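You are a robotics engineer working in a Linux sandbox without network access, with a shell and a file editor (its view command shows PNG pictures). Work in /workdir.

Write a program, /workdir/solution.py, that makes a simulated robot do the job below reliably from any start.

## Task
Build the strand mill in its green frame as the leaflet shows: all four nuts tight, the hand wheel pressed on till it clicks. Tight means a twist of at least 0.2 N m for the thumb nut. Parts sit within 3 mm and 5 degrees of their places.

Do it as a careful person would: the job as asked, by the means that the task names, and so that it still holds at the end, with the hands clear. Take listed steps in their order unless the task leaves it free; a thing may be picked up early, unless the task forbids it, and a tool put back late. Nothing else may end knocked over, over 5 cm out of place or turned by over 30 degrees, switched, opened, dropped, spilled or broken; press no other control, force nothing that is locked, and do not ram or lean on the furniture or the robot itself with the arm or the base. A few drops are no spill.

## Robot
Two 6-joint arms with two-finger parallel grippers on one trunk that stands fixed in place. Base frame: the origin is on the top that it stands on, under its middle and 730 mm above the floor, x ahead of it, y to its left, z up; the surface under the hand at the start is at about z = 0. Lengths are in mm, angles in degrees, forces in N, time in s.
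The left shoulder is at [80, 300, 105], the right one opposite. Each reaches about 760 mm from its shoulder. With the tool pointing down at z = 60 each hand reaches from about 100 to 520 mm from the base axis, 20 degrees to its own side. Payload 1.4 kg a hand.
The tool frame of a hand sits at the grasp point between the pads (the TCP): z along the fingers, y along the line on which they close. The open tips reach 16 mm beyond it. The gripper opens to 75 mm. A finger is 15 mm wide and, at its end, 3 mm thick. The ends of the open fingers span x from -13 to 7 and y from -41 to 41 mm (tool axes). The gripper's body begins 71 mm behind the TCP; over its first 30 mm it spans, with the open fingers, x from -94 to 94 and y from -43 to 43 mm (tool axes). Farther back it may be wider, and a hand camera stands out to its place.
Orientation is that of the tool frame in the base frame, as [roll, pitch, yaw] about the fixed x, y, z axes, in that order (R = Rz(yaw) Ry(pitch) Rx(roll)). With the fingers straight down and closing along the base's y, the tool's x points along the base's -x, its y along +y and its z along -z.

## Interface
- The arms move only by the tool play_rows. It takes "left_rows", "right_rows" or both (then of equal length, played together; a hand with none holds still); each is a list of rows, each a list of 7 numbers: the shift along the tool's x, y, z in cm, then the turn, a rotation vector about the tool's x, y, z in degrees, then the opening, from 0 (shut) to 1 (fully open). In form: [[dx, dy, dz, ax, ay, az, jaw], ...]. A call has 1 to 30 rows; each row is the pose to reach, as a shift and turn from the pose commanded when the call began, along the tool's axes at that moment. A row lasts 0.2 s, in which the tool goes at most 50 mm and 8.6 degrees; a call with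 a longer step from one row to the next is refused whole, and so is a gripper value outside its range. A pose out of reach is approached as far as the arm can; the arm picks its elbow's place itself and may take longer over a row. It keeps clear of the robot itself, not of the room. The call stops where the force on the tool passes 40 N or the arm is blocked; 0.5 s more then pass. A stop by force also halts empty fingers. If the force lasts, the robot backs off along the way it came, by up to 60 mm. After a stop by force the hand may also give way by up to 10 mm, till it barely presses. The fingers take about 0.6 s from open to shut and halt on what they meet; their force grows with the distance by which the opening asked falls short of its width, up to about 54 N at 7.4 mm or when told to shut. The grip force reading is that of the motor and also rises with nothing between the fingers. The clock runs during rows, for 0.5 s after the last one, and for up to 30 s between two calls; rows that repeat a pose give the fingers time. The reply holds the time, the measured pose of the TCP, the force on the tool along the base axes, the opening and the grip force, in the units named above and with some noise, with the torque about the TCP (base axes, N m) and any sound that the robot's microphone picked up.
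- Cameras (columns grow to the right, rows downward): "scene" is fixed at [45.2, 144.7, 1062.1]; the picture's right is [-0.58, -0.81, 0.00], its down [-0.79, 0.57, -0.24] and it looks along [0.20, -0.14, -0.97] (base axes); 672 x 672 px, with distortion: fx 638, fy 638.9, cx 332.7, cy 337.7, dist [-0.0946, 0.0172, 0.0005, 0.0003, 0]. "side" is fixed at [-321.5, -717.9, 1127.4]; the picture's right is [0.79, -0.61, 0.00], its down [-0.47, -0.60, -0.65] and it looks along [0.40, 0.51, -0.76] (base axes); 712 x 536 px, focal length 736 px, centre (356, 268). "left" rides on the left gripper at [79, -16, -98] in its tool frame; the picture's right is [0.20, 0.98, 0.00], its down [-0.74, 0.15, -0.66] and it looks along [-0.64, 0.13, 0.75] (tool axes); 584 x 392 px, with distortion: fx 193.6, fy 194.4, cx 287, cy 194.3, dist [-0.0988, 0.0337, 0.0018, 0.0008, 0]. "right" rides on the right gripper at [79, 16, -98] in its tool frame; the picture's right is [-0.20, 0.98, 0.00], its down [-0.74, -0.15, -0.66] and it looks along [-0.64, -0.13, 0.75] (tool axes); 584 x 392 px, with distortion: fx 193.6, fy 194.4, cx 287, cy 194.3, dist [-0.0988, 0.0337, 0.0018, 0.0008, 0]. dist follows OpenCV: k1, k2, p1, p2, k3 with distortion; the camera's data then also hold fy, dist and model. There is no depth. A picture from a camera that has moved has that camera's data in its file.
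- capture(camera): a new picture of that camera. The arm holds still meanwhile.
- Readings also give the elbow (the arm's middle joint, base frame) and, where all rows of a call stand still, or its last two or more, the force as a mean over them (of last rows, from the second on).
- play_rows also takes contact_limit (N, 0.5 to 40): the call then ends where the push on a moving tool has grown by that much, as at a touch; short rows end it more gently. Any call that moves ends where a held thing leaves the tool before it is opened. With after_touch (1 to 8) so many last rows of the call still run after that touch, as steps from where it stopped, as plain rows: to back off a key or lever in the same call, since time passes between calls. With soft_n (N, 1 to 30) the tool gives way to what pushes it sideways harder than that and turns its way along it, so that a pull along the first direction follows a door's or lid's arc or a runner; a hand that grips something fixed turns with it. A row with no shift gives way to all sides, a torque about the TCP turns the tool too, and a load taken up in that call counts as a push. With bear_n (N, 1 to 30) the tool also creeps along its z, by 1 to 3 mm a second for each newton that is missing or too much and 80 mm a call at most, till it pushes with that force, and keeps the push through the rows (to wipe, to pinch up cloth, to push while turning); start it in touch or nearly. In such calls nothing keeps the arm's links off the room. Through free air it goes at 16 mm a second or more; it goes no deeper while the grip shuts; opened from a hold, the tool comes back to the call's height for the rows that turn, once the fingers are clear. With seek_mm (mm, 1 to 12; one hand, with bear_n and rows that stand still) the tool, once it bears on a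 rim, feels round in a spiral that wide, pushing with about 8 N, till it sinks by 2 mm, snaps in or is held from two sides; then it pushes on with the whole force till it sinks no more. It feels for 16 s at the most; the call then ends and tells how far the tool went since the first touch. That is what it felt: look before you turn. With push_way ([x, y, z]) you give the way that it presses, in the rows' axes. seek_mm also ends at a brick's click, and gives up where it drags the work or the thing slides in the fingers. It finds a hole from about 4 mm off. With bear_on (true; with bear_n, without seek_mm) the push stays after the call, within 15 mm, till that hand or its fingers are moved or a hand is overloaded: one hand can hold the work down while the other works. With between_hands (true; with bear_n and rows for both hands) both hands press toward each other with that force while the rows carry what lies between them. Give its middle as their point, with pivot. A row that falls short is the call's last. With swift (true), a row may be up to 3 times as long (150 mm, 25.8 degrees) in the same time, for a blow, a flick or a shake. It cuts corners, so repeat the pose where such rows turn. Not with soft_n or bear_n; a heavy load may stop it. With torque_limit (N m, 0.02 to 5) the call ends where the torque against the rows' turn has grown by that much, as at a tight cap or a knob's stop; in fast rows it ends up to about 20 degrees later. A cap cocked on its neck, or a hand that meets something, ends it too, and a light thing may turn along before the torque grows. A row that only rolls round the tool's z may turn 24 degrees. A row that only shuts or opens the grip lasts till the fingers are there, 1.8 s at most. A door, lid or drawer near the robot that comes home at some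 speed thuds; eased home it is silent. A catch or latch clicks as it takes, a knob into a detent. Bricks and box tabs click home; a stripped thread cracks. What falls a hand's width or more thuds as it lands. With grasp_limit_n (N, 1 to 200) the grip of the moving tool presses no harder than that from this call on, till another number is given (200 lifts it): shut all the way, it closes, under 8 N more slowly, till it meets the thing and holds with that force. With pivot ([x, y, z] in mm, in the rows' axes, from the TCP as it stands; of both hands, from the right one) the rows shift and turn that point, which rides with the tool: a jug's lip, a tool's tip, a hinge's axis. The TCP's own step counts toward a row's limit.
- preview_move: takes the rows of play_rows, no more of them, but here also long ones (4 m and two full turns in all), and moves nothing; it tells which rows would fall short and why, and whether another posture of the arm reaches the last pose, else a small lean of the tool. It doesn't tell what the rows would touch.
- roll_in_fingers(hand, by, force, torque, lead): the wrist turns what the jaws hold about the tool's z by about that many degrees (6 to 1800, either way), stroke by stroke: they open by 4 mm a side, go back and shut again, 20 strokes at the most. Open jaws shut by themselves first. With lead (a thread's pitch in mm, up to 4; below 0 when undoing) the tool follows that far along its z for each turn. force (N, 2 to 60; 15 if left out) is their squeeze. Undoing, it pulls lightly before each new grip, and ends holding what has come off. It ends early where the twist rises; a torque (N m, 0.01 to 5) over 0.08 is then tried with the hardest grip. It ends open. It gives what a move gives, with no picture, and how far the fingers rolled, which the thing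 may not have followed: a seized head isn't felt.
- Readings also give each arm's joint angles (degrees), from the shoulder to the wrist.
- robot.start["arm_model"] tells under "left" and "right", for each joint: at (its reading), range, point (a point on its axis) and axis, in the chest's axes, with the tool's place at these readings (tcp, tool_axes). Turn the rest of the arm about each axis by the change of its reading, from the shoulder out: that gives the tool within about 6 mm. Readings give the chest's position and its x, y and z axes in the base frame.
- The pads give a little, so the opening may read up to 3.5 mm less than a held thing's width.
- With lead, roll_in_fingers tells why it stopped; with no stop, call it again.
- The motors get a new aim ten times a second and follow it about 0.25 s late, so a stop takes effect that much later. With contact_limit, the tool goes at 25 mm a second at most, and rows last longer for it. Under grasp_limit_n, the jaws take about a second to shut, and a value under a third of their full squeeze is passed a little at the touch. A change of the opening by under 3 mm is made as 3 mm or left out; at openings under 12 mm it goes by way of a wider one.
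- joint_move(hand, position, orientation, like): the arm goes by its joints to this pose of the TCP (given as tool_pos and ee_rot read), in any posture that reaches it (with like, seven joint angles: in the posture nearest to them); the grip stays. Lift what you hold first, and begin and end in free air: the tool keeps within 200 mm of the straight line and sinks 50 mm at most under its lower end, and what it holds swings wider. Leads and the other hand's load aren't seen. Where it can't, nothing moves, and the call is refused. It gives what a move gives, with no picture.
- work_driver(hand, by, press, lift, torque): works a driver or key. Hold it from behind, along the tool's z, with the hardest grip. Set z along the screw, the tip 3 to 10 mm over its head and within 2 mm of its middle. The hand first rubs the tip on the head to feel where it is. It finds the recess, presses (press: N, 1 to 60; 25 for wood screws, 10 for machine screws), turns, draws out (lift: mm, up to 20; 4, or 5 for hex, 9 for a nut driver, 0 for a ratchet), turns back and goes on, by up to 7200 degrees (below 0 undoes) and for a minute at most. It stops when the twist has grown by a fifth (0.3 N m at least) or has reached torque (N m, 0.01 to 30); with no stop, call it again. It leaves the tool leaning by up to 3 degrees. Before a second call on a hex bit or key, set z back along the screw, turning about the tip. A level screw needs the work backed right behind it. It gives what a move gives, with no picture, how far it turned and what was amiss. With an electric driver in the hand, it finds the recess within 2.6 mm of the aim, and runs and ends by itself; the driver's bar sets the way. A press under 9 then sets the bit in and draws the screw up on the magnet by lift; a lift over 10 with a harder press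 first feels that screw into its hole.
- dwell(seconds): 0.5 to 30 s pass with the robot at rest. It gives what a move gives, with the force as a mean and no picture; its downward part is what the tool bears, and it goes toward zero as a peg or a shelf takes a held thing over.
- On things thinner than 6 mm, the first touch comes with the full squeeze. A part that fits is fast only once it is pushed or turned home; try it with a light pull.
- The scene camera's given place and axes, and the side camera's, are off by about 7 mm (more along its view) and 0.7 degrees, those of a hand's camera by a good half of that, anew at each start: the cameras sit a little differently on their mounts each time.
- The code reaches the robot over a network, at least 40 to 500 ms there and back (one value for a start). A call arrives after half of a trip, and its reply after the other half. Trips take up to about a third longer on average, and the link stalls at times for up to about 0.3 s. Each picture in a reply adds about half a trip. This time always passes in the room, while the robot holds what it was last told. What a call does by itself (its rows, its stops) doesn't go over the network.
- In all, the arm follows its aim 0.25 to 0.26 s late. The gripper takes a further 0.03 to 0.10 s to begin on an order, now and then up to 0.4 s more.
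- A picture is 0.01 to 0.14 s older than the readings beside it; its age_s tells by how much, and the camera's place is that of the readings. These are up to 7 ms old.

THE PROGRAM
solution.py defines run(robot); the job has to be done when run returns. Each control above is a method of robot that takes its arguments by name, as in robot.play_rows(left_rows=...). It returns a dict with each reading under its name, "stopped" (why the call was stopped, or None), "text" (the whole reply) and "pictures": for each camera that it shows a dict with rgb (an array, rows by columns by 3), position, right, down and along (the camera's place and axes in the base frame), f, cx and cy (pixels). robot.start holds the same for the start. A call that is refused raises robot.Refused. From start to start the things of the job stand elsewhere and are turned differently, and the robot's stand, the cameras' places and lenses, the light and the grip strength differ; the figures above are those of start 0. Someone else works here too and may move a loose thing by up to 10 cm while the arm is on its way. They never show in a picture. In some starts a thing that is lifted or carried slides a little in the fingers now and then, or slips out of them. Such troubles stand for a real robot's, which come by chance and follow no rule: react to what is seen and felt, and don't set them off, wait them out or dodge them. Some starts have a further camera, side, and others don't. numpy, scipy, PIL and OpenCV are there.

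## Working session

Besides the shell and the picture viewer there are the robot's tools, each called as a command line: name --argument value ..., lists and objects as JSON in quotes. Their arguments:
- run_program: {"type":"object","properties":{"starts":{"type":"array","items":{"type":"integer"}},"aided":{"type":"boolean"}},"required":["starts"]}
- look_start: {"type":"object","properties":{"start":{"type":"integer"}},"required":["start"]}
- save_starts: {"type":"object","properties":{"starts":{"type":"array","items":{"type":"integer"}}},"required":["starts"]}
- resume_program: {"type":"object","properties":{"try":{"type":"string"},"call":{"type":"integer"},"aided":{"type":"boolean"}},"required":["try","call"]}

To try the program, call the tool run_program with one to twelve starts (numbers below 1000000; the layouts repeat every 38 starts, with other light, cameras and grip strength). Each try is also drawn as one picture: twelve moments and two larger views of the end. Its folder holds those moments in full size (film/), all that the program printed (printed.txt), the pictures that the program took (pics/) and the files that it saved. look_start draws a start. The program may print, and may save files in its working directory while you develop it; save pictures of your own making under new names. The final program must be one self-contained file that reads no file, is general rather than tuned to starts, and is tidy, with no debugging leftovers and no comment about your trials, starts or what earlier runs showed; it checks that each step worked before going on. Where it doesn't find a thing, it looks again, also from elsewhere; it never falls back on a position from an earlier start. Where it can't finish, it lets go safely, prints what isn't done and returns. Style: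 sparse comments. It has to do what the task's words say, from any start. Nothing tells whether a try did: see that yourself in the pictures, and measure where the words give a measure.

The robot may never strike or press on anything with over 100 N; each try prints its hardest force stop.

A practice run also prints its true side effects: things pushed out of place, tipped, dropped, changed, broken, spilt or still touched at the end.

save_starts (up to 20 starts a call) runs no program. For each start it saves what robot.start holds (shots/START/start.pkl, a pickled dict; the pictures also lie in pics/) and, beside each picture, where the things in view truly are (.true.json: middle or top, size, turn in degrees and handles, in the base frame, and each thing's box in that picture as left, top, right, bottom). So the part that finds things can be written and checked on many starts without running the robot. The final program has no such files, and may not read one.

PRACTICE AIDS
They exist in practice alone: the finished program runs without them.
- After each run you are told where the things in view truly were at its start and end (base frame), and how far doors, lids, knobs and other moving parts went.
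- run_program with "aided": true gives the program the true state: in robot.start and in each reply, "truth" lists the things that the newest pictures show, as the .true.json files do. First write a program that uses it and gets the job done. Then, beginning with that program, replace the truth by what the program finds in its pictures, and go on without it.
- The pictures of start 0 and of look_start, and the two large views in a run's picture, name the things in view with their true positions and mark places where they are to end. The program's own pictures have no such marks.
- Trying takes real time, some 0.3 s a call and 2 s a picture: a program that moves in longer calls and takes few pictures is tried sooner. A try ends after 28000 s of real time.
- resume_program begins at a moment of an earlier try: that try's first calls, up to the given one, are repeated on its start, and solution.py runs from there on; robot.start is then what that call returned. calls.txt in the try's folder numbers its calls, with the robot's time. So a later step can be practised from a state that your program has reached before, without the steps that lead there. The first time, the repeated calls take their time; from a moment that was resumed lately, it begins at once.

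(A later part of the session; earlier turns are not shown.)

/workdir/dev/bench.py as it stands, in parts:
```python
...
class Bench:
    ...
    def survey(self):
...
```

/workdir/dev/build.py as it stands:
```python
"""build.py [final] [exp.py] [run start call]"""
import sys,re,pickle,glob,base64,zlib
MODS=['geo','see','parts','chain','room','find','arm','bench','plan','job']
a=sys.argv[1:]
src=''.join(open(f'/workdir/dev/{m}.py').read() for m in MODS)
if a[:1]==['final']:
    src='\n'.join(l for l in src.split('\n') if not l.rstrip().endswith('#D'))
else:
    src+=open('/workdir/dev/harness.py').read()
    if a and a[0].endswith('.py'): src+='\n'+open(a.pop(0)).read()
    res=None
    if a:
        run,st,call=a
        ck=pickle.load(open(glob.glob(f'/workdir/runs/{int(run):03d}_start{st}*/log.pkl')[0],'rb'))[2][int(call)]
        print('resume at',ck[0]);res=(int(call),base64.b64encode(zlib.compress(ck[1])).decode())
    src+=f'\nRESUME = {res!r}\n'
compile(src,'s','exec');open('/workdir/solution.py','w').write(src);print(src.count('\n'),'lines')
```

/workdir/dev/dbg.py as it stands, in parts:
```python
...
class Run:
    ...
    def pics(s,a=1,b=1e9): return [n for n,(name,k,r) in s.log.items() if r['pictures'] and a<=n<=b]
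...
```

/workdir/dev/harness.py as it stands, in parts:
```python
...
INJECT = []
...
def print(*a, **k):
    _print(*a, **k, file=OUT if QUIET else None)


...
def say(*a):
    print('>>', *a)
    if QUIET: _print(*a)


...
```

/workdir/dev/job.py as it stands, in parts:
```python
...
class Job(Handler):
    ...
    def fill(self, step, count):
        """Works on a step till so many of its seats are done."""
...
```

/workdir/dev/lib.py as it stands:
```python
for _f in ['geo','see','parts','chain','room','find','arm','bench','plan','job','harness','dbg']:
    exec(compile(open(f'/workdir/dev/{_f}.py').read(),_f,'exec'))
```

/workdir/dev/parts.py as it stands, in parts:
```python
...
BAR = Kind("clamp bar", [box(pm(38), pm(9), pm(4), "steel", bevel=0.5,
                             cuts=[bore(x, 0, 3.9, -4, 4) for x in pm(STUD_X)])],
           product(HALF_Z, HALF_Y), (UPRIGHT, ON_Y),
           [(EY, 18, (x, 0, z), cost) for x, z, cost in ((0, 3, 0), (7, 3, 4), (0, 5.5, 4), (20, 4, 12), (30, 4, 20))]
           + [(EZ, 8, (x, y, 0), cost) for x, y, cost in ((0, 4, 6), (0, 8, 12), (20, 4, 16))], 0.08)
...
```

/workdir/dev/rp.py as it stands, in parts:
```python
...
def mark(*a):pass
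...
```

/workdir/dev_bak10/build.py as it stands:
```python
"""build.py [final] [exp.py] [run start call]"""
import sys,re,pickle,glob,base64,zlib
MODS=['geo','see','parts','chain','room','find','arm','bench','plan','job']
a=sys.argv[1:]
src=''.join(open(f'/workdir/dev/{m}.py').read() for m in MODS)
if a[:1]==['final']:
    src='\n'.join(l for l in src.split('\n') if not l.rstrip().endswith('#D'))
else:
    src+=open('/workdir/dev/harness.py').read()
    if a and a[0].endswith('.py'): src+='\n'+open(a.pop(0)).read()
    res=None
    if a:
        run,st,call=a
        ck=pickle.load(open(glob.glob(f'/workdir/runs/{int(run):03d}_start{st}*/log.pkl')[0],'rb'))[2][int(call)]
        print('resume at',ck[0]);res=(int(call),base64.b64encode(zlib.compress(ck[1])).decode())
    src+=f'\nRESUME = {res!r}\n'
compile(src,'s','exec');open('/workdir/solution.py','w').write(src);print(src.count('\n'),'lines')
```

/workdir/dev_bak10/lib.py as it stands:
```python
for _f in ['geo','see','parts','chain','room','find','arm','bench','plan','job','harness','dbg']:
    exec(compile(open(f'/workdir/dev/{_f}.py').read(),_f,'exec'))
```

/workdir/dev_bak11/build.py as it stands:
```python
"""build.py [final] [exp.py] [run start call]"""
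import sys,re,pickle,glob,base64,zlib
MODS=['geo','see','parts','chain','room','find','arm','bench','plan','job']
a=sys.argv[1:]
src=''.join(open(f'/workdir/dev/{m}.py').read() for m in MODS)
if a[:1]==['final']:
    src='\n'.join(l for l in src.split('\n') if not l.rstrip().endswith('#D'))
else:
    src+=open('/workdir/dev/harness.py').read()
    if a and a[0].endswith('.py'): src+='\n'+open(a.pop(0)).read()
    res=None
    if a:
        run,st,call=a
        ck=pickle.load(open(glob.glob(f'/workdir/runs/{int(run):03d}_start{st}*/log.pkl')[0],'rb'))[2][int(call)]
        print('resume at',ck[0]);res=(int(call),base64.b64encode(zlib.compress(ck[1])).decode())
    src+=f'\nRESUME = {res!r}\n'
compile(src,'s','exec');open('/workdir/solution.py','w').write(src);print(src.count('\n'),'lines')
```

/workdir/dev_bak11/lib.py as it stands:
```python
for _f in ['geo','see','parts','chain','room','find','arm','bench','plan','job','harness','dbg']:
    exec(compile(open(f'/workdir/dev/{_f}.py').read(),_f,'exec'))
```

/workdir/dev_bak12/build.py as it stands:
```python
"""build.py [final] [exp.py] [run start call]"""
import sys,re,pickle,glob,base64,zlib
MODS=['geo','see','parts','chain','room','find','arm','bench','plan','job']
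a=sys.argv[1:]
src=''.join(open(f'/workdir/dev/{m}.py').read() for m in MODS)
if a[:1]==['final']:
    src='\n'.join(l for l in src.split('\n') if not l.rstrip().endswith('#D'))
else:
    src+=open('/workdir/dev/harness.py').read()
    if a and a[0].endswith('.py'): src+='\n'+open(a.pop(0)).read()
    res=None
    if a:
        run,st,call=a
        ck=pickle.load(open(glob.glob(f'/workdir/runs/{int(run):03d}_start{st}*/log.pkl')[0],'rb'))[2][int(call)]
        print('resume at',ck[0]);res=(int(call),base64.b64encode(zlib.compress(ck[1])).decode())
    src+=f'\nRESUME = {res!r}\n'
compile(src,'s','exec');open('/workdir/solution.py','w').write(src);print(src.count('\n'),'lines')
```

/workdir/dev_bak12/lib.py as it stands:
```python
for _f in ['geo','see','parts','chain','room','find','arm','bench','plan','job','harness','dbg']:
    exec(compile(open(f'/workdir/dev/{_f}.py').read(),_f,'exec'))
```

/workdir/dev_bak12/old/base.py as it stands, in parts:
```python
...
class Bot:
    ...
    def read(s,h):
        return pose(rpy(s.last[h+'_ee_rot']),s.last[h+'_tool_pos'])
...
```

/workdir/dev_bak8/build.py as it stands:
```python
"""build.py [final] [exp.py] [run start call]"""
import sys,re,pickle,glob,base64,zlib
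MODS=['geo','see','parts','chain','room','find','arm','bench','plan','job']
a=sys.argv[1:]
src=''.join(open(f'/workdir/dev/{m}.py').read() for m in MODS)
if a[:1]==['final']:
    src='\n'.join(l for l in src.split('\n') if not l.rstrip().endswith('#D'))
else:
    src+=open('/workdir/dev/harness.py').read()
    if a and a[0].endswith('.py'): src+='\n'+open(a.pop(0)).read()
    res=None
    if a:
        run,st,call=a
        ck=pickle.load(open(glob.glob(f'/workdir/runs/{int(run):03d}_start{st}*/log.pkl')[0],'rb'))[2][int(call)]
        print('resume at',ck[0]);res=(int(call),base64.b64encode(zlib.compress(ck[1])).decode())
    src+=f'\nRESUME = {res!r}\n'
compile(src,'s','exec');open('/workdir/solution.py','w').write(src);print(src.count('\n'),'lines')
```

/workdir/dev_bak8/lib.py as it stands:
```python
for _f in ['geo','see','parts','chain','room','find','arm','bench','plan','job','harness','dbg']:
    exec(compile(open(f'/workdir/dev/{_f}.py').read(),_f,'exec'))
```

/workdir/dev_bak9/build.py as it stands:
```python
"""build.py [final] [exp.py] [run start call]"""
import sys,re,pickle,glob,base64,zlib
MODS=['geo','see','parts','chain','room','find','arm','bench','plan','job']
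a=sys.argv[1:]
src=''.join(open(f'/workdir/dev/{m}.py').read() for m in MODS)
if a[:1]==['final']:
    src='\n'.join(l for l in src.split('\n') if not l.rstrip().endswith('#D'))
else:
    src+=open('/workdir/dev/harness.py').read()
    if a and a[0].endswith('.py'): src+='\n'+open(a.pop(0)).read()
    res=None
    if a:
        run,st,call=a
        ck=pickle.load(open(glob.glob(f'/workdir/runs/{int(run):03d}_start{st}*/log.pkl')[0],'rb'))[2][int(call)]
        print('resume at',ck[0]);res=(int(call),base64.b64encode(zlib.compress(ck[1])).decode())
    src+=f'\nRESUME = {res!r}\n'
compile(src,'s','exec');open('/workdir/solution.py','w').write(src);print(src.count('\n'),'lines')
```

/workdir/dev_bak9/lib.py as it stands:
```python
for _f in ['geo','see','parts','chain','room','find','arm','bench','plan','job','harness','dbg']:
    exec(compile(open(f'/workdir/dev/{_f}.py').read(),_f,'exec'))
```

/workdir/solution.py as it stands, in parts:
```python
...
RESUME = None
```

```bash
cd /workdir/dev; cat > x10.py <<'EOF'
class Enough(Exception):
    pass


def experiment(job):
    advance, state = job.advance, {'t': None}
    rng = np.random.default_rng(int(abs(job.arms[0].read[0, 3] * 1000 + job.arms[1].read[2, 3] * 77)))
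    def limited(step):
        if step[0].kind is BAR:
            state['t'] = state['t'] or time.process_time()
            if time.process_time() - state['t'] > 300:
                raise Enough()
        return advance(step)
    Job.advance = lambda self, step: limited(step)
    try:
        if not RESUME:
            job.survey()
            mark(job,'surveyed')
        for step in job.steps[:6]:
            for count in range(1, len(step) + 1):
                if step[0].kind is BAR and not RESUME:
                    INJECT[:] = [int(rng.integers(5, 10))]
                job.fill(step, count)
    except (Trouble, Enough) as t:
        say('GAVE UP',t)
    finally:
        say('done',sum(s.done for st in job.steps for s in st),'of 10')
EOF
python3 build.py x10.py
```

```text
2642 lines
```

run_program --starts '[302,310,314,329,333,331]' --aided true

```text
start 302: the program ran to its end; ended at 640 s after 432 calls; force stops 0; side effects: none; picture: runs/061_start302/film.png
truly, at the start (base frame, mm): brass bearing block middle [434.0, 199.0, 13.0], turned -113.0 degrees; black spacer block middle [108.0, -58.0, 16.0], turned 174.0 degrees; brass bearing block middle [314.0, 135.0, 13.0], turned -57.0 degrees; brass bearing block middle [181.0, 45.0, 13.0], turned -45.0 degrees; black spacer block middle [184.0, 201.0, 16.0], turned -37.0 degrees; brass bearing block middle [425.0, 102.0, 13.0], turned -68.0 degrees; steel roller middle [253.0, 334.0, 25.0], turned 0.0 degrees; red rubber roller middle [317.0, 345.0, 25.0], turned 0.0 degrees; clamp bar middle [365.0, -146.0, 18.0], turned -90.0 degrees; clamp bar middle [365.0, -204.0, 18.0], turned -90.0 degrees; blue strand guide middle [335.0, -310.0, 46.0], turned -90.0 degrees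; thumb nut middle [198.0, -65.0, 8.0], turned -39.0 degrees; thumb nut middle [73.0, 66.0, 8.0], turned -141.0 degrees; thumb nut middle [205.0, 150.0, 8.0], turned -87.0 degrees; thumb nut middle [466.0, -220.0, 8.0], turned 12.0 degrees; wooden hand wheel middle [68.0, -138.0, 16.0], turned 54.0 degrees
truly, at the end (base frame, mm): brass bearing block middle [335.0, 55.0, 58.0], turned -90.0 degrees; black spacer block middle [335.0, -35.0, 87.0], turned 90.0 degrees; brass bearing block middle [335.0, -35.0, 115.0], turned -90.0 degrees; brass bearing block middle [335.0, -35.0, 58.0], turned -90.0 degrees; black spacer block middle [335.0, 55.0, 87.0], turned -90.0 degrees; brass bearing block middle [335.0, 55.0, 115.0], turned -90.0 degrees; steel roller middle [335.0, -2.0, 71.0], turned 0.0 degrees; red rubber roller middle [335.0, 10.0, 102.0], turned -180.0 degrees; clamp bar middle [334.0, -34.0, 133.0], turned -90.0 degrees; clamp bar middle [336.0, 55.0, 133.0], turned -90.0 degrees; blue strand guide middle [335.0, -310.0, 46.0], turned -90.0 degrees; thumb nut middle [198.0, -65.0, 8.0], turned -39.0 degrees; thumb nut middle [73.0, 66.0, 8.0], turned -141.0 degrees; thumb nut middle [205.0, 150.0, 8.0], turned -87.0 degrees; thumb nut middle [466.0, -220.0, 8.0], turned 12.0 degrees; wooden hand wheel middle [68.0, -138.0, 16.0], turned 54.0 degrees
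slid out steel roller tilt 61 [ 0.8 -0.2 -0.9] 129
set down brass block [-16.28 202.88] -5 292
injected slip 343 gap 0.0 [362.5, -136.4, 182.7]
TROUBLE 343 the right arm injected: the held thing left the tool
forget clamp bar [  30.48 -146.66  170.76] 343
part clamp bar [  34.6  -155.19   18.  ] 169 1.0 0.50 0.59 346
injected slip 391 gap 0.0 [374.7, -98.3, 194.8]
TROUBLE 391 the right arm injected: the held thing left the tool
forget clamp bar [  42.79 -109.03  183.93] 391
part clamp bar [  35.9  -211.5    11.93] -1 1.0 0.73 0.62 394
peck left clamp bar [0. 0.] [-0.02 -0.02] 1.2 421
done 10 of 10
calls 432 cpu 68

start 310: the program ran to its end; ended at 842 s after 498 calls; force stops 0; side effects: none; picture: runs/061_start310/film.png
truly, at the start (base frame, mm): brass bearing block middle [463.0, 211.0, 13.0], turned -123.0 degrees; black spacer block middle [174.0, 417.0, 16.0], turned -83.0 degrees; brass bearing block middle [283.0, 307.0, 13.0], turned -60.0 degrees; brass bearing block middle [192.0, 173.0, 13.0], turned 66.0 degrees; black spacer block middle [89.0, 42.0, 16.0], turned 113.0 degrees; brass bearing block middle [398.0, 242.0, 13.0], turned -61.0 degrees; steel roller middle [253.0, 434.0, 25.0], turned 0.0 degrees; red rubber roller middle [317.0, 445.0, 25.0], turned 0.0 degrees; clamp bar middle [365.0, -46.0, 18.0], turned -90.0 degrees; clamp bar middle [365.0, -104.0, 18.0], turned -90.0 degrees; blue strand guide middle [335.0, -210.0, 46.0], turned -90.0 degrees; thumb nut middle [199.0, 241.0, 8.0], turned 136.0 degrees; thumb nut middle [461.0, 9.0, 8.0], turned -106.0 degrees; thumb nut middle [427.0, 138.0, 8.0], turned 138.0 degrees; thumb nut middle [215.0, 41.0, 8.0], turned 57.0 degrees; wooden hand wheel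 middle [105.0, -84.0, 16.0], turned 95.0 degrees
truly, at the end (base frame, mm): brass bearing block middle [335.0, 65.0, 58.0], turned -90.0 degrees; black spacer block middle [335.0, 65.0, 87.0], turned 90.0 degrees; brass bearing block middle [335.0, 155.0, 115.0], turned -90.0 degrees; brass bearing block middle [335.0, 155.0, 58.0], turned 90.0 degrees; black spacer block middle [335.0, 155.0, 87.0], turned -90.0 degrees; brass bearing block middle [335.0, 65.0, 115.0], turned 90.0 degrees; steel roller middle [335.0, 98.0, 71.0], turned 0.0 degrees; red rubber roller middle [335.0, 111.0, 102.0], turned 180.0 degrees; clamp bar middle [335.0, 64.0, 133.0], turned 90.0 degrees; clamp bar middle [336.0, 154.0, 133.0], turned -90.0 degrees; blue strand guide middle [335.0, -210.0, 46.0], turned -90.0 degrees; thumb nut middle [199.0, 241.0, 8.0], turned 136.0 degrees; thumb nut middle [461.0, 9.0, 8.0], turned -106.0 degrees; thumb nut middle [427.0, 138.0, 8.0], turned 138.0 degrees; thumb nut middle [215.0, 41.0, 8.0], turned 57.0 degrees; wooden hand wheel middle [105.0, -84.0, 16.0], turned 95.0 degrees
slid out steel roller tilt 30 [ 0.1 -0.2 -1.3] 151
set down spacer block [ 40.57 206.17] -5 212
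set down brass block [ 40.58 181.17] 3 332
!sound 381 thud
injected slip 382 gap 0.0 [372.6, 3.7, 207.9]
TROUBLE 382 the left arm injected: the held thing left the tool
forget clamp bar [  33.81 -111.91  197.89] 382
part clamp bar [ 108.08 -187.67    4.  ] 145 1.0 0.36 0.54 385
TROUBLE 428 the clamp bar does not lie as it did
injected slip 454 gap 0.0 [409.2, -21.2, 170.0]
TROUBLE 454 the left arm injected: the held thing left the tool
forget clamp bar [  70.98 -135.46  156.84] 454
part clamp bar [ 110.86 -184.82    4.  ] 147 1.0 0.39 0.54 457
done 10 of 10
calls 498 cpu 76

start 314: the program ran to its end; ended at 799 s after 495 calls; force stops 0; side effects: none; picture: runs/061_start314/film.png
truly, at the start (base frame, mm): brass bearing block middle [201.0, 252.0, 13.0], turned 38.0 degrees; black spacer block middle [145.0, -108.0, 16.0], turned -10.0 degrees; brass bearing block middle [285.0, 19.0, 13.0], turned -91.0 degrees; brass bearing block middle [255.0, 122.0, 13.0], turned -151.0 degrees; black spacer block middle [320.0, 98.0, 16.0], turned -21.0 degrees; brass bearing block middle [386.0, 73.0, 13.0], turned -121.0 degrees; steel roller middle [253.0, 234.0, 25.0], turned 0.0 degrees; red rubber roller middle [317.0, 245.0, 25.0], turned 0.0 degrees; clamp bar middle [365.0, -246.0, 18.0], turned -90.0 degrees; clamp bar middle [365.0, -304.0, 18.0], turned -90.0 degrees; blue strand guide middle [335.0, -410.0, 46.0], turned -90.0 degrees; thumb nut middle [183.0, -284.0, 8.0], turned -128.0 degrees; thumb nut middle [468.0, -313.0, 8.0], turned 13.0 degrees; thumb nut middle [423.0, 4.0, 8.0], turned 2.0 degrees; thumb nut middle [439.0, -227.0, 8.0], turned 137.0 degrees; wooden hand wheel middle [214.0, -47.0, 16.0], turned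 -79.0 degrees
truly, at the end (base frame, mm): brass bearing block middle [335.0, -45.0, 58.0], turned -90.0 degrees; black spacer block middle [335.0, -135.0, 87.0], turned 90.0 degrees; brass bearing block middle [335.0, -45.0, 115.0], turned -90.0 degrees; brass bearing block middle [335.0, -135.0, 58.0], turned 90.0 degrees; black spacer block middle [335.0, -45.0, 87.0], turned 90.0 degrees; brass bearing block middle [335.0, -135.0, 115.0], turned -91.0 degrees; steel roller middle [335.0, -101.0, 71.0], turned 0.0 degrees; red rubber roller middle [335.0, -90.0, 102.0], turned 0.0 degrees; clamp bar middle [336.0, -45.0, 133.0], turned -90.0 degrees; clamp bar middle [334.0, -136.0, 133.0], turned -90.0 degrees; blue strand guide middle [335.0, -410.0, 46.0], turned -90.0 degrees; thumb nut middle [183.0, -284.0, 8.0], turned -128.0 degrees; thumb nut middle [468.0, -313.0, 8.0], turned 13.0 degrees; thumb nut middle [423.0, 4.0, 8.0], turned 2.0 degrees; thumb nut middle [439.0, -227.0, 8.0], turned 137.0 degrees; wooden hand wheel middle [214.0, -47.0, 16.0], turned -79.0 degrees
set down brass block [-141.06  173.41] -5 96
slid out steel roller tilt 30 [ 0.8  0.2 -1.5] 179
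TROUBLE 185 the spacer block does not lie as it did
forget spacer block [-192.21  -18.31   15.5 ] 233
part spacer block [-139.24  -89.18   15.5 ] 82 1.0 0.83 0.76 233
!stopped 251 stopped in row 5 (right hand): the held thing left the tool; the commanded pose is now the measured 
TROUBLE 251 the right arm stopped in row 5 (right hand): the held thing left the tool; the commanded p
forget spacer block [-53.96 -38.9  175.21] 251
part spacer block [-208.91   14.05   15.5 ] 155 1.0 0.64 0.68 254
peck right spacer block [0. 0.] [ 1.15 -0.85] -3.5 283
!sound 408 thud
injected slip 409 gap 0.0 [333.6, -150.0, 207.2]
TROUBLE 409 the right arm injected: the held thing left the tool
forget clamp bar [ -1.22 -62.73 191.59] 409
part clamp bar [  30.93 -112.2     4.  ] 1 1.0 0.51 0.69 412
injected slip 459 gap 0.0 [407.1, -251.5, 158.8]
TROUBLE 459 the right arm injected: the held thing left the tool
forget clamp bar [  76.56 -161.95  141.59] 459
part clamp bar [  39.57 -114.38   12.33] 166 1.0 0.58 0.61 462
done 10 of 10
calls 495 cpu 79

start 329: the program ran to its end; ended at 952 s after 539 calls; force stops 0; side effects: none; picture: runs/061_start329/film.png
truly, at the start (base frame, mm): brass bearing block middle [218.0, 230.0, 13.0], turned 91.0 degrees; black spacer block middle [392.0, 310.0, 16.0], turned 59.0 degrees; brass bearing block middle [382.0, 243.0, 13.0], turned -111.0 degrees; brass bearing block middle [494.0, 355.0, 13.0], turned 31.0 degrees; black spacer block middle [197.0, 174.0, 16.0], turned -4.0 degrees; brass bearing block middle [269.0, 298.0, 13.0], turned -73.0 degrees; steel roller middle [253.0, 434.0, 25.0], turned 0.0 degrees; red rubber roller middle [317.0, 445.0, 25.0], turned 0.0 degrees; clamp bar middle [365.0, -46.0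, 18.0], turned -90.0 degrees; clamp bar middle [365.0, -104.0, 18.0], turned -90.0 degrees; blue strand guide middle [335.0, -210.0, 46.0], turned -90.0 degrees; thumb nut middle [409.0, 143.0, 8.0], turned 43.0 degrees; thumb nut middle [458.0, -182.0, 8.0], turned -117.0 degrees; thumb nut middle [121.0, 126.0, 8.0], turned -97.0 degrees; thumb nut middle [119.0, -216.0, 8.0], turned 158.0 degrees; wooden hand wheel middle [423.0, -305.0, 16.0], turned 149.0 degrees
truly, at the end (base frame, mm): brass bearing block middle [335.0, 155.0, 58.0], turned 91.0 degrees; black spacer block middle [335.0, 65.0, 87.0], turned 90.0 degrees; brass bearing block middle [335.0, 155.0, 115.0], turned -90.0 degrees; brass bearing block middle [335.0, 65.0, 58.0], turned 90.0 degrees; black spacer block middle [335.0, 155.0, 87.0], turned 90.0 degrees; brass bearing block middle [335.0, 65.0, 115.0], turned -90.0 degrees; steel roller middle [335.0, 99.0, 71.0], turned 180.0 degrees; red rubber roller middle [335.0, 109.0, 102.0], turned 180.0 degrees; clamp bar middle [335.0, 155.0, 133.0], turned -89.0 degrees; clamp bar middle [335.0, 66.0, 133.0], turned -90.0 degrees; blue strand guide middle [335.0, -210.0, 46.0], turned -90.0 degrees; thumb nut middle [409.0, 143.0, 8.0], turned 43.0 degrees; thumb nut middle [458.0, -182.0, 8.0], turned -117.0 degrees; thumb nut middle [121.0, 126.0, 8.0], turned -97.0 degrees; thumb nut middle [119.0, -216.0, 8.0], turned 158.0 degrees; wooden hand wheel middle [423.0, -305.0, 16.0], turned 149.0 degrees
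!stopped 111 stopped in row 4 (left hand): the held thing left the tool; the commanded pose is now the measured o
TROUBLE 111 the left arm stopped in row 4 (left hand): the held thing left the tool; the commanded pos
forget steel roller [ -0.54 290.77  89.2 ] 111
part steel roller [-81.42 337.96  22.33] -3 1.0 0.40 0.52 114
slid out steel roller tilt 31 [-0.2  0.1 -1.4] 152
doubt steel roller 0.15 n20 [-0.04  0.25  4.35] 154
doubt steel roller 0.22 n31 [0.33 0.3  4.11] 156
!sound 339 thud
injected slip 340 gap 0.0 [359.4, 33.7, 208.6]
TROUBLE 340 the left arm injected: the held thing left the tool
forget clamp bar [ 31.47 -67.8  185.59] 340
part clamp bar [ 101.32 -203.2     4.  ] 131 1.0 0.37 0.61 343
!stopped 362 stopped in row 5 (left hand): the held thing left the tool; the commanded pose is now the measured o
TROUBLE 362 the left arm stopped in row 5 (left hand): the held thing left the tool; the commanded pos
forget clamp bar [ 101.25 -208.39   37.64] 362
part clamp bar [ 103.82 -205.08    4.  ] 144 1.0 0.38 0.56 365
!sound 415 thud
injected slip 416 gap 0.0 [328.9, 53.4, 190.6]
TROUBLE 416 the left arm injected: the held thing left the tool
forget clamp bar [  0.5  -45.15 171.96] 416
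part clamp bar [  23.72 -100.68    4.  ] 0 1.0 0.56 0.79 419
TROUBLE 433 the left hand does not get to the clamp bar
TROUBLE 450 the left hand does not get to the clamp bar
TROUBLE 472 there is no way to take a clamp bar
set down clamp bar [-179.81  -83.3 ] -5 501
peck right clamp bar [0. 0.] [-0.87 -0.2 ] -0.9 530
done 10 of 10
calls 539 cpu 226

start 333: the program ran to its end; ended at 662 s after 441 calls; force stops 0; side effects: none; picture: runs/061_start333/film.png
truly, at the start (base frame, mm): brass bearing block middle [165.0, 49.0, 13.0], turned 89.0 degrees; black spacer block middle [422.0, 197.0, 16.0], turned 99.0 degrees; brass bearing block middle [291.0, 164.0, 13.0], turned -55.0 degrees; brass bearing block middle [483.0, 237.0, 13.0], turned 103.0 degrees; black spacer block middle [212.0, -45.0, 16.0], turned 162.0 degrees; brass bearing block middle [451.0, 117.0, 13.0], turned -88.0 degrees; steel roller middle [253.0, 334.0, 25.0], turned 0.0 degrees; red rubber roller middle [317.0, 345.0, 25.0], turned 0.0 degrees; clamp bar middle [365.0, -146.0, 18.0], turned -90.0 degrees; clamp bar middle [365.0, -204.0, 18.0], turned -90.0 degrees; blue strand guide middle [335.0, -310.0, 46.0], turned -90.0 degrees; thumb nut middle [503.0, -290.0, 8.0], turned -101.0 degrees; thumb nut middle [159.0, -109.0, 8.0], turned 0.0 degrees; thumb nut middle [479.0, -396.0, 8.0], turned 44.0 degrees; thumb nut middle [458.0, -83.0, 8.0], turned -173.0 degrees; wooden hand wheel middle [219.0, -421.0, 16.0], turned -84.0 degrees
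truly, at the end (base frame, mm): brass bearing block middle [335.0, -35.0, 58.0], turned -90.0 degrees; black spacer block middle [335.0, -35.0, 87.0], turned 90.0 degrees; brass bearing block middle [335.0, -35.0, 115.0], turned -90.0 degrees; brass bearing block middle [335.0, 55.0, 58.0], turned 90.0 degrees; black spacer block middle [335.0, 55.0, 87.0], turned -90.0 degrees; brass bearing block middle [335.0, 55.0, 115.0], turned -90.0 degrees; steel roller middle [335.0, -2.0, 71.0], turned 0.0 degrees; red rubber roller middle [335.0, 10.0, 102.0], turned -180.0 degrees; clamp bar middle [335.0, -35.0, 133.0], turned -90.0 degrees; clamp bar middle [335.0, 54.0, 133.0], turned -90.0 degrees; blue strand guide middle [335.0, -310.0, 46.0], turned -90.0 degrees; thumb nut middle [503.0, -290.0, 8.0], turned -101.0 degrees; thumb nut middle [159.0, -109.0, 8.0], turned 0.0 degrees; thumb nut middle [479.0, -396.0, 8.0], turned 44.0 degrees; thumb nut middle [458.0, -83.0, 8.0], turned -173.0 degrees; wooden hand wheel middle [219.0, -421.0, 16.0], turned -84.0 degrees
slid out steel roller tilt 31 [-0.7  1.3 -1.8] 139
injected slip 327 gap 0.0 [369.8, -134.0, 122.7]
TROUBLE 327 the right arm injected: the held thing left the tool
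forget clamp bar [  37.74 -153.01  104.89] 327
part clamp bar [  34.01 -155.45   18.  ] 1 1.0 0.62 0.57 330
peck right clamp bar [0. 0.] [-1.3  -0.67] -0.6 369
injected slip 397 gap 0.0 [372.4, -134.3, 205.4]
TROUBLE 397 the right arm injected: the held thing left the tool
forget clamp bar [  41.34 -153.27  186.87] 397
part clamp bar [  40.43 -213.05   19.83] -1 1.0 0.71 0.61 400
done 10 of 10
calls 441 cpu 57

start 331: the program ran to its end; ended at 614 s after 458 calls; force stops 0; side effects: none; picture: runs/061_start331/film.png
truly, at the start (base frame, mm): brass bearing block middle [432.0, 369.0, 13.0], turned -52.0 degrees; black spacer block middle [459.0, 220.0, 16.0], turned 76.0 degrees; brass bearing block middle [420.0, 294.0, 13.0], turned -161.0 degrees; brass bearing block middle [306.0, 471.0, 13.0], turned 17.0 degrees; black spacer block middle [543.0, 229.0, 16.0], turned -110.0 degrees; brass bearing block middle [508.0, 276.0, 13.0], turned -162.0 degrees; steel roller middle [557.0, 411.0, 25.0], turned -45.0 degrees; red rubber roller middle [610.0, 373.0, 25.0], turned -45.0 degrees; clamp bar middle [296.0, -8.0, 18.0], turned -135.0 degrees; clamp bar middle [255.0, -49.0, 18.0], turned -135.0 degrees; blue strand guide middle [159.0, -103.0, 46.0], turned -135.0 degrees; thumb nut middle [277.0, 192.0, 8.0], turned 5.0 degrees; thumb nut middle [244.0, 257.0, 8.0], turned 42.0 degrees; thumb nut middle [66.0, -139.0, 8.0], turned 12.0 degrees; thumb nut middle [309.0, 293.0, 8.0], turned 123.0 degrees; wooden hand wheel middle [119.0, 59.0, 16.0], turned 131.0 degrees
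truly, at the end (base frame, mm): brass bearing block middle [417.0, 155.0, 58.0], turned -135.0 degrees; black spacer block middle [417.0, 155.0, 87.0], turned 45.0 degrees; brass bearing block middle [354.0, 92.0, 115.0], turned -135.0 degrees; brass bearing block middle [354.0, 92.0, 58.0], turned -135.0 degrees; black spacer block middle [354.0, 92.0, 87.0], turned -135.0 degrees; brass bearing block middle [417.0, 156.0, 115.0], turned -135.0 degrees; steel roller middle [378.0, 116.0, 71.0], turned 135.0 degrees; red rubber roller middle [385.0, 123.0, 102.0], turned 135.0 degrees; clamp bar middle [354.0, 91.0, 133.0], turned -136.0 degrees; clamp bar middle [418.0, 155.0, 133.0], turned -136.0 degrees; blue strand guide middle [159.0, -103.0, 46.0], turned -135.0 degrees; thumb nut middle [277.0, 192.0, 8.0], turned 5.0 degrees; thumb nut middle [244.0, 257.0, 8.0], turned 42.0 degrees; thumb nut middle [66.0, -139.0, 8.0], turned 12.0 degrees; thumb nut middle [309.0, 293.0, 8.0], turned 123.0 degrees; wooden hand wheel middle [119.0, 59.0, 16.0], turned 131.0 degrees
peck steel roller [0. 0.] [-0.29 -0.46] -4.5 150
slid spacer block 177 [-3.57 -0.01  0.47 -0.02  0.14  0.21]
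slid spacer block 218 [-3.4  -0.09  0.2   0.14 -0.08 -0.27]
injected slip 356 gap 0.0 [281.6, -6.1, 128.1]
TROUBLE 356 the left arm injected: the held thing left the tool
forget clamp bar [  16.24 -155.79  109.53] 356
part clamp bar [  30.89 -154.52   18.  ] 0 1.0 0.73 0.77 361
injected slip 413 gap 0.0 [234.0, -49.4, 130.4]
TROUBLE 413 the left arm injected: the held thing left the tool
forget clamp bar [  14.24 -218.51  111.56] 413
part clamp bar [  30.5  -215.44   18.  ] 0 1.0 0.59 0.64 419
done 10 of 10
calls 458 cpu 73
```

```bash
cd /workdir/dev; cat > y3.py <<'EOF'
exec(open('lib.py').read())
r=Run(61,329)
for n in r.pics(140,165):
    for t in r.log[n][2].get('truth') or []:
        if 'steel' in t['name']: print(n,np.round(t['centre'],1),t.get('tilt'))
EOF
python3 y3.py; grep -n "check steel" ../runs/061_*/out.txt ../runs/060_*/out.txt | cut -c9-110
```

```text
143 [337.  98.  91.] 90
154 [338.  99.  74.] 87
156 [338.  99.  74.] 87
158 [338.  99.  74.] 87
160 [338.  99.  74.] 87
163 [338.  99.  74.] 87
061_start302/out.txt:152:  check steel roller 0.53 a0.77 n48 [-0.04 -0.92 -0.4 ] 131
061_start310/out.txt:179:  check steel roller 0.64 a0.83 n98 [ 0.35 -0.4  -0.02] 153
061_start314/out.txt:185:  check steel roller 0.46 a0.77 n63 [ 0.25  0.09 -0.2 ] 181
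061_start329/out.txt:181:  check steel roller 0.15 a0.49 n20 [-0.04  0.25  4.35] 154
061_start329/out.txt:184:  check steel roller 0.22 a0.51 n31 [0.33 0.3  4.11] 156
061_start329/out.txt:187:  check steel roller 0.26 a0.41 n30 [-0.14 -0.13  0.16] 158
061_start331/out.txt:189:  check steel roller 0.77 a0.87 n97 [-0.01  0.39 -2.38] 160
061_start333/out.txt:176:  check steel roller 0.65 a0.80 n99 [ 0.19 -0.38 -0.31] 141
060_start328/out.txt:152:  check steel roller 0.43 a0.72 n34 [-0.17 -0.79 -0.06] 130
060_start330/out.txt:172:  check steel roller 0.67 a0.72 n93 [ 0.26 -0.48 -0.67] 168
060_start331/out.txt:180:  check steel roller 0.81 a0.87 n99 [-0.11 -0.08 -2.8 ] 144
060_start333/out.txt:173:  check steel roller 0.63 a0.72 n80 [ 0.06 -0.1  -0.33] 142
```

```bash
cd /workdir/dev; ls; wc -l geo.py see.py parts.py chain.py room.py find.py arm.py bench.py plan.py job.py; grep -n "def leave_in" -A 45 job.py bench.py arm.py
```

```text
arm.py
ba2.pkl
ba2.py
bar.pkl
bench.py
bnd.pkl
build.py
c1.py
c2.py
c3.py
c4.py
c5.py
c6.py
c7.py
c8.py
cal.pkl
chain.py
ck.py
d1.py
d2.py
d3.py
d4.py
d5.py
dbg.py
e1.py
e2.py
e3.py
e4.py
e5.py
e6.py
e7.py
e8.py
e9.py
ed.py
f1.py
f2.py
fb.pkl
find.py
fing.pkl
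fr.pkl
fr2.pkl
fr3.pkl
g1.py
geo.py
grip.pkl
h1.py
harness.py
job.py
k1.py
lib.py
mills.pkl
mont.py
n1.py
n10.py
n11.py
n12.py
n2.py
n3.py
n4.py
n5.py
n6.py
n7.py
n8.py
n9.py
o1.txt
o2.txt
old
p1.py
p2.py
p3.py
p4.py
p5.py
p6.py
p7.py
p7a.txt
p7b.txt
parts.py
plan.py
prev.pkl
prev2.pkl
q1.py
q2.py
q3.py
q4.py
room.py
rp.py
rv.py
s1.py
s2.py
s3.py
see.py
show.py
stats.pkl
t1.py
t2_.py
t_.py
t_tip.py
tr.py
u1.py
u10.py
u11.py
u12.py
u2.py
u3.py
u4.py
u5.py
u6.py
u7.py
u8.py
u9.py
unused.py
v1.py
v2.py
w1.py
x1.py
x10.py
x2.py
x3.py
x4.py
x5.py
x6.py
x7.py
x8.py
x9.py
y0.py
y1.py
y2.py
y3.py
   128 geo.py
   284 see.py
   122 parts.py
    96 chain.py
    74 room.py
   227 find.py
   270 arm.py
   417 bench.py
   274 plan.py
   569 job.py
  2461 total
job.py:274:    def leave_in(self, move, width, distance):
job.py-275-        """Lets go of a part in its seat and draws the hand back; a finger that lies under it slides out first."""
job.py-276-        arm, seat = move.arm, move.seat
job.py-277-        self.let_go(arm, width, "placed")
job.py-278-        seat.part, move.part.T = move.part, seat.out(move.T, seat.stop)
job.py-279-        across, end = arm.tool[:3, 1], seat.out(arm.tool, distance)
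job.py-280-        if abs(across @ seat.way) > 0.25:
job.py-281-            arm.slide(shifted(arm.tool, 28 * unit(across * (across @ seat.way) - seat.way)), 10)
job.py-282-            say('slid out', seat.name, 'tilt %.0f' % np.degrees(np.arcsin(abs(across @ seat.way))), arm.force, self.robot.n)  #D
job.py-283-        arm.slide(end)
job.py-284-
job.py-285-    def insert(self, move):
job.py-286-        arm, seat = move.arm, move.seat
job.py-287-        felt, low = self.approach(move), move.fall or -2
job.py-288-        rocks = [3 * EY, -3 * EY, 3 * EX, -3 * EX]
job.py-289-        for height in np.linspace(seat.mouth - 10, low, max(seat.mouth - 11 - int(low), 0) // 8 + 2)[1:]:
job.py-290-            behind = self.press(arm, seat, felt, height, 8) @ seat.way
job.py-291-            while rocks and behind > 3.5 and height + behind > seat.fall + 6:
job.py-292-                rocked = pose(felt[:3, 3], rot(rocks.pop(0)) @ felt[:3, :3])
job.py-293-                behind = self.press(arm, seat, rocked, height) @ seat.way
job.py-294-                say('rocked', seat.name, len(rocks), '%.0f %.1f' % (height, behind), self.robot.n)  #D
job.py-295-                felt = rocked if behind < 3 else felt
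job.py-296-            if behind > 4.5:
job.py-297-                break
job.py-298-        if behind > 3:
job.py-299-            self.press(arm, seat, felt, height + behind - 1)
job.py-300-            if height + behind > seat.fall + 6:
job.py-301-                raise Trouble(f"the {seat.name} jams on its way in")
job.py-302-        self.leave_in(move, arm.width + 6, seat.clear - max(low, 0))
job.py-303-        self.confirm(arm, seat)
job.py-304-        seat.done = True
job.py-305-
job.py-306-    def confirm(self, arm, seat):
job.py-307-        """Makes sure, from where the hand is or else from other sides, that the part is where it should be by now."""
job.py-308-        part = seat.part
job.py-309-        for shot in itertools.chain([self.hide(arm.look(), arm)], self.views(arm, part.T[:3, 3], 190, 2)):
job.py-310-            self.sight_frame(arm, shot)
job.py-311-            doubt = adjoint(pose(R=part.T[:3, :3].T)) @ np.diag([*(0.5 + 3 * np.abs(seat.way)), 0.5, 0.5, 0.5])
job.py-312-            scene = [(part.kind.solids, inv(shot.T) @ part.T)] + arm.in_view() + self.around(shot, [part])
job.py-313-            fit = Fit(shot, scene, 0, doubt, (5, 3, 2, 2))
job.py-314-            off = (shot.T @ fit.T)[:3, 3] - part.T[:3, 3]
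job.py-315-            print('  check', seat.name, '%.2f a%.2f n%.0f' % (fit.score, fit.agree, fit.count), off, self.robot.n)  #D
job.py-316-            NOTE('check', shot, fit)  #D
job.py-317-            if fit.score > 0.25 and fit.count > 10 and -3 < off @ seat.way < 4 + seat.stop:
job.py-318-                return
job.py-319-            say('doubt', seat.name, '%.2f n%.0f' % (fit.score, fit.count), off, self.robot.n)  #D
```

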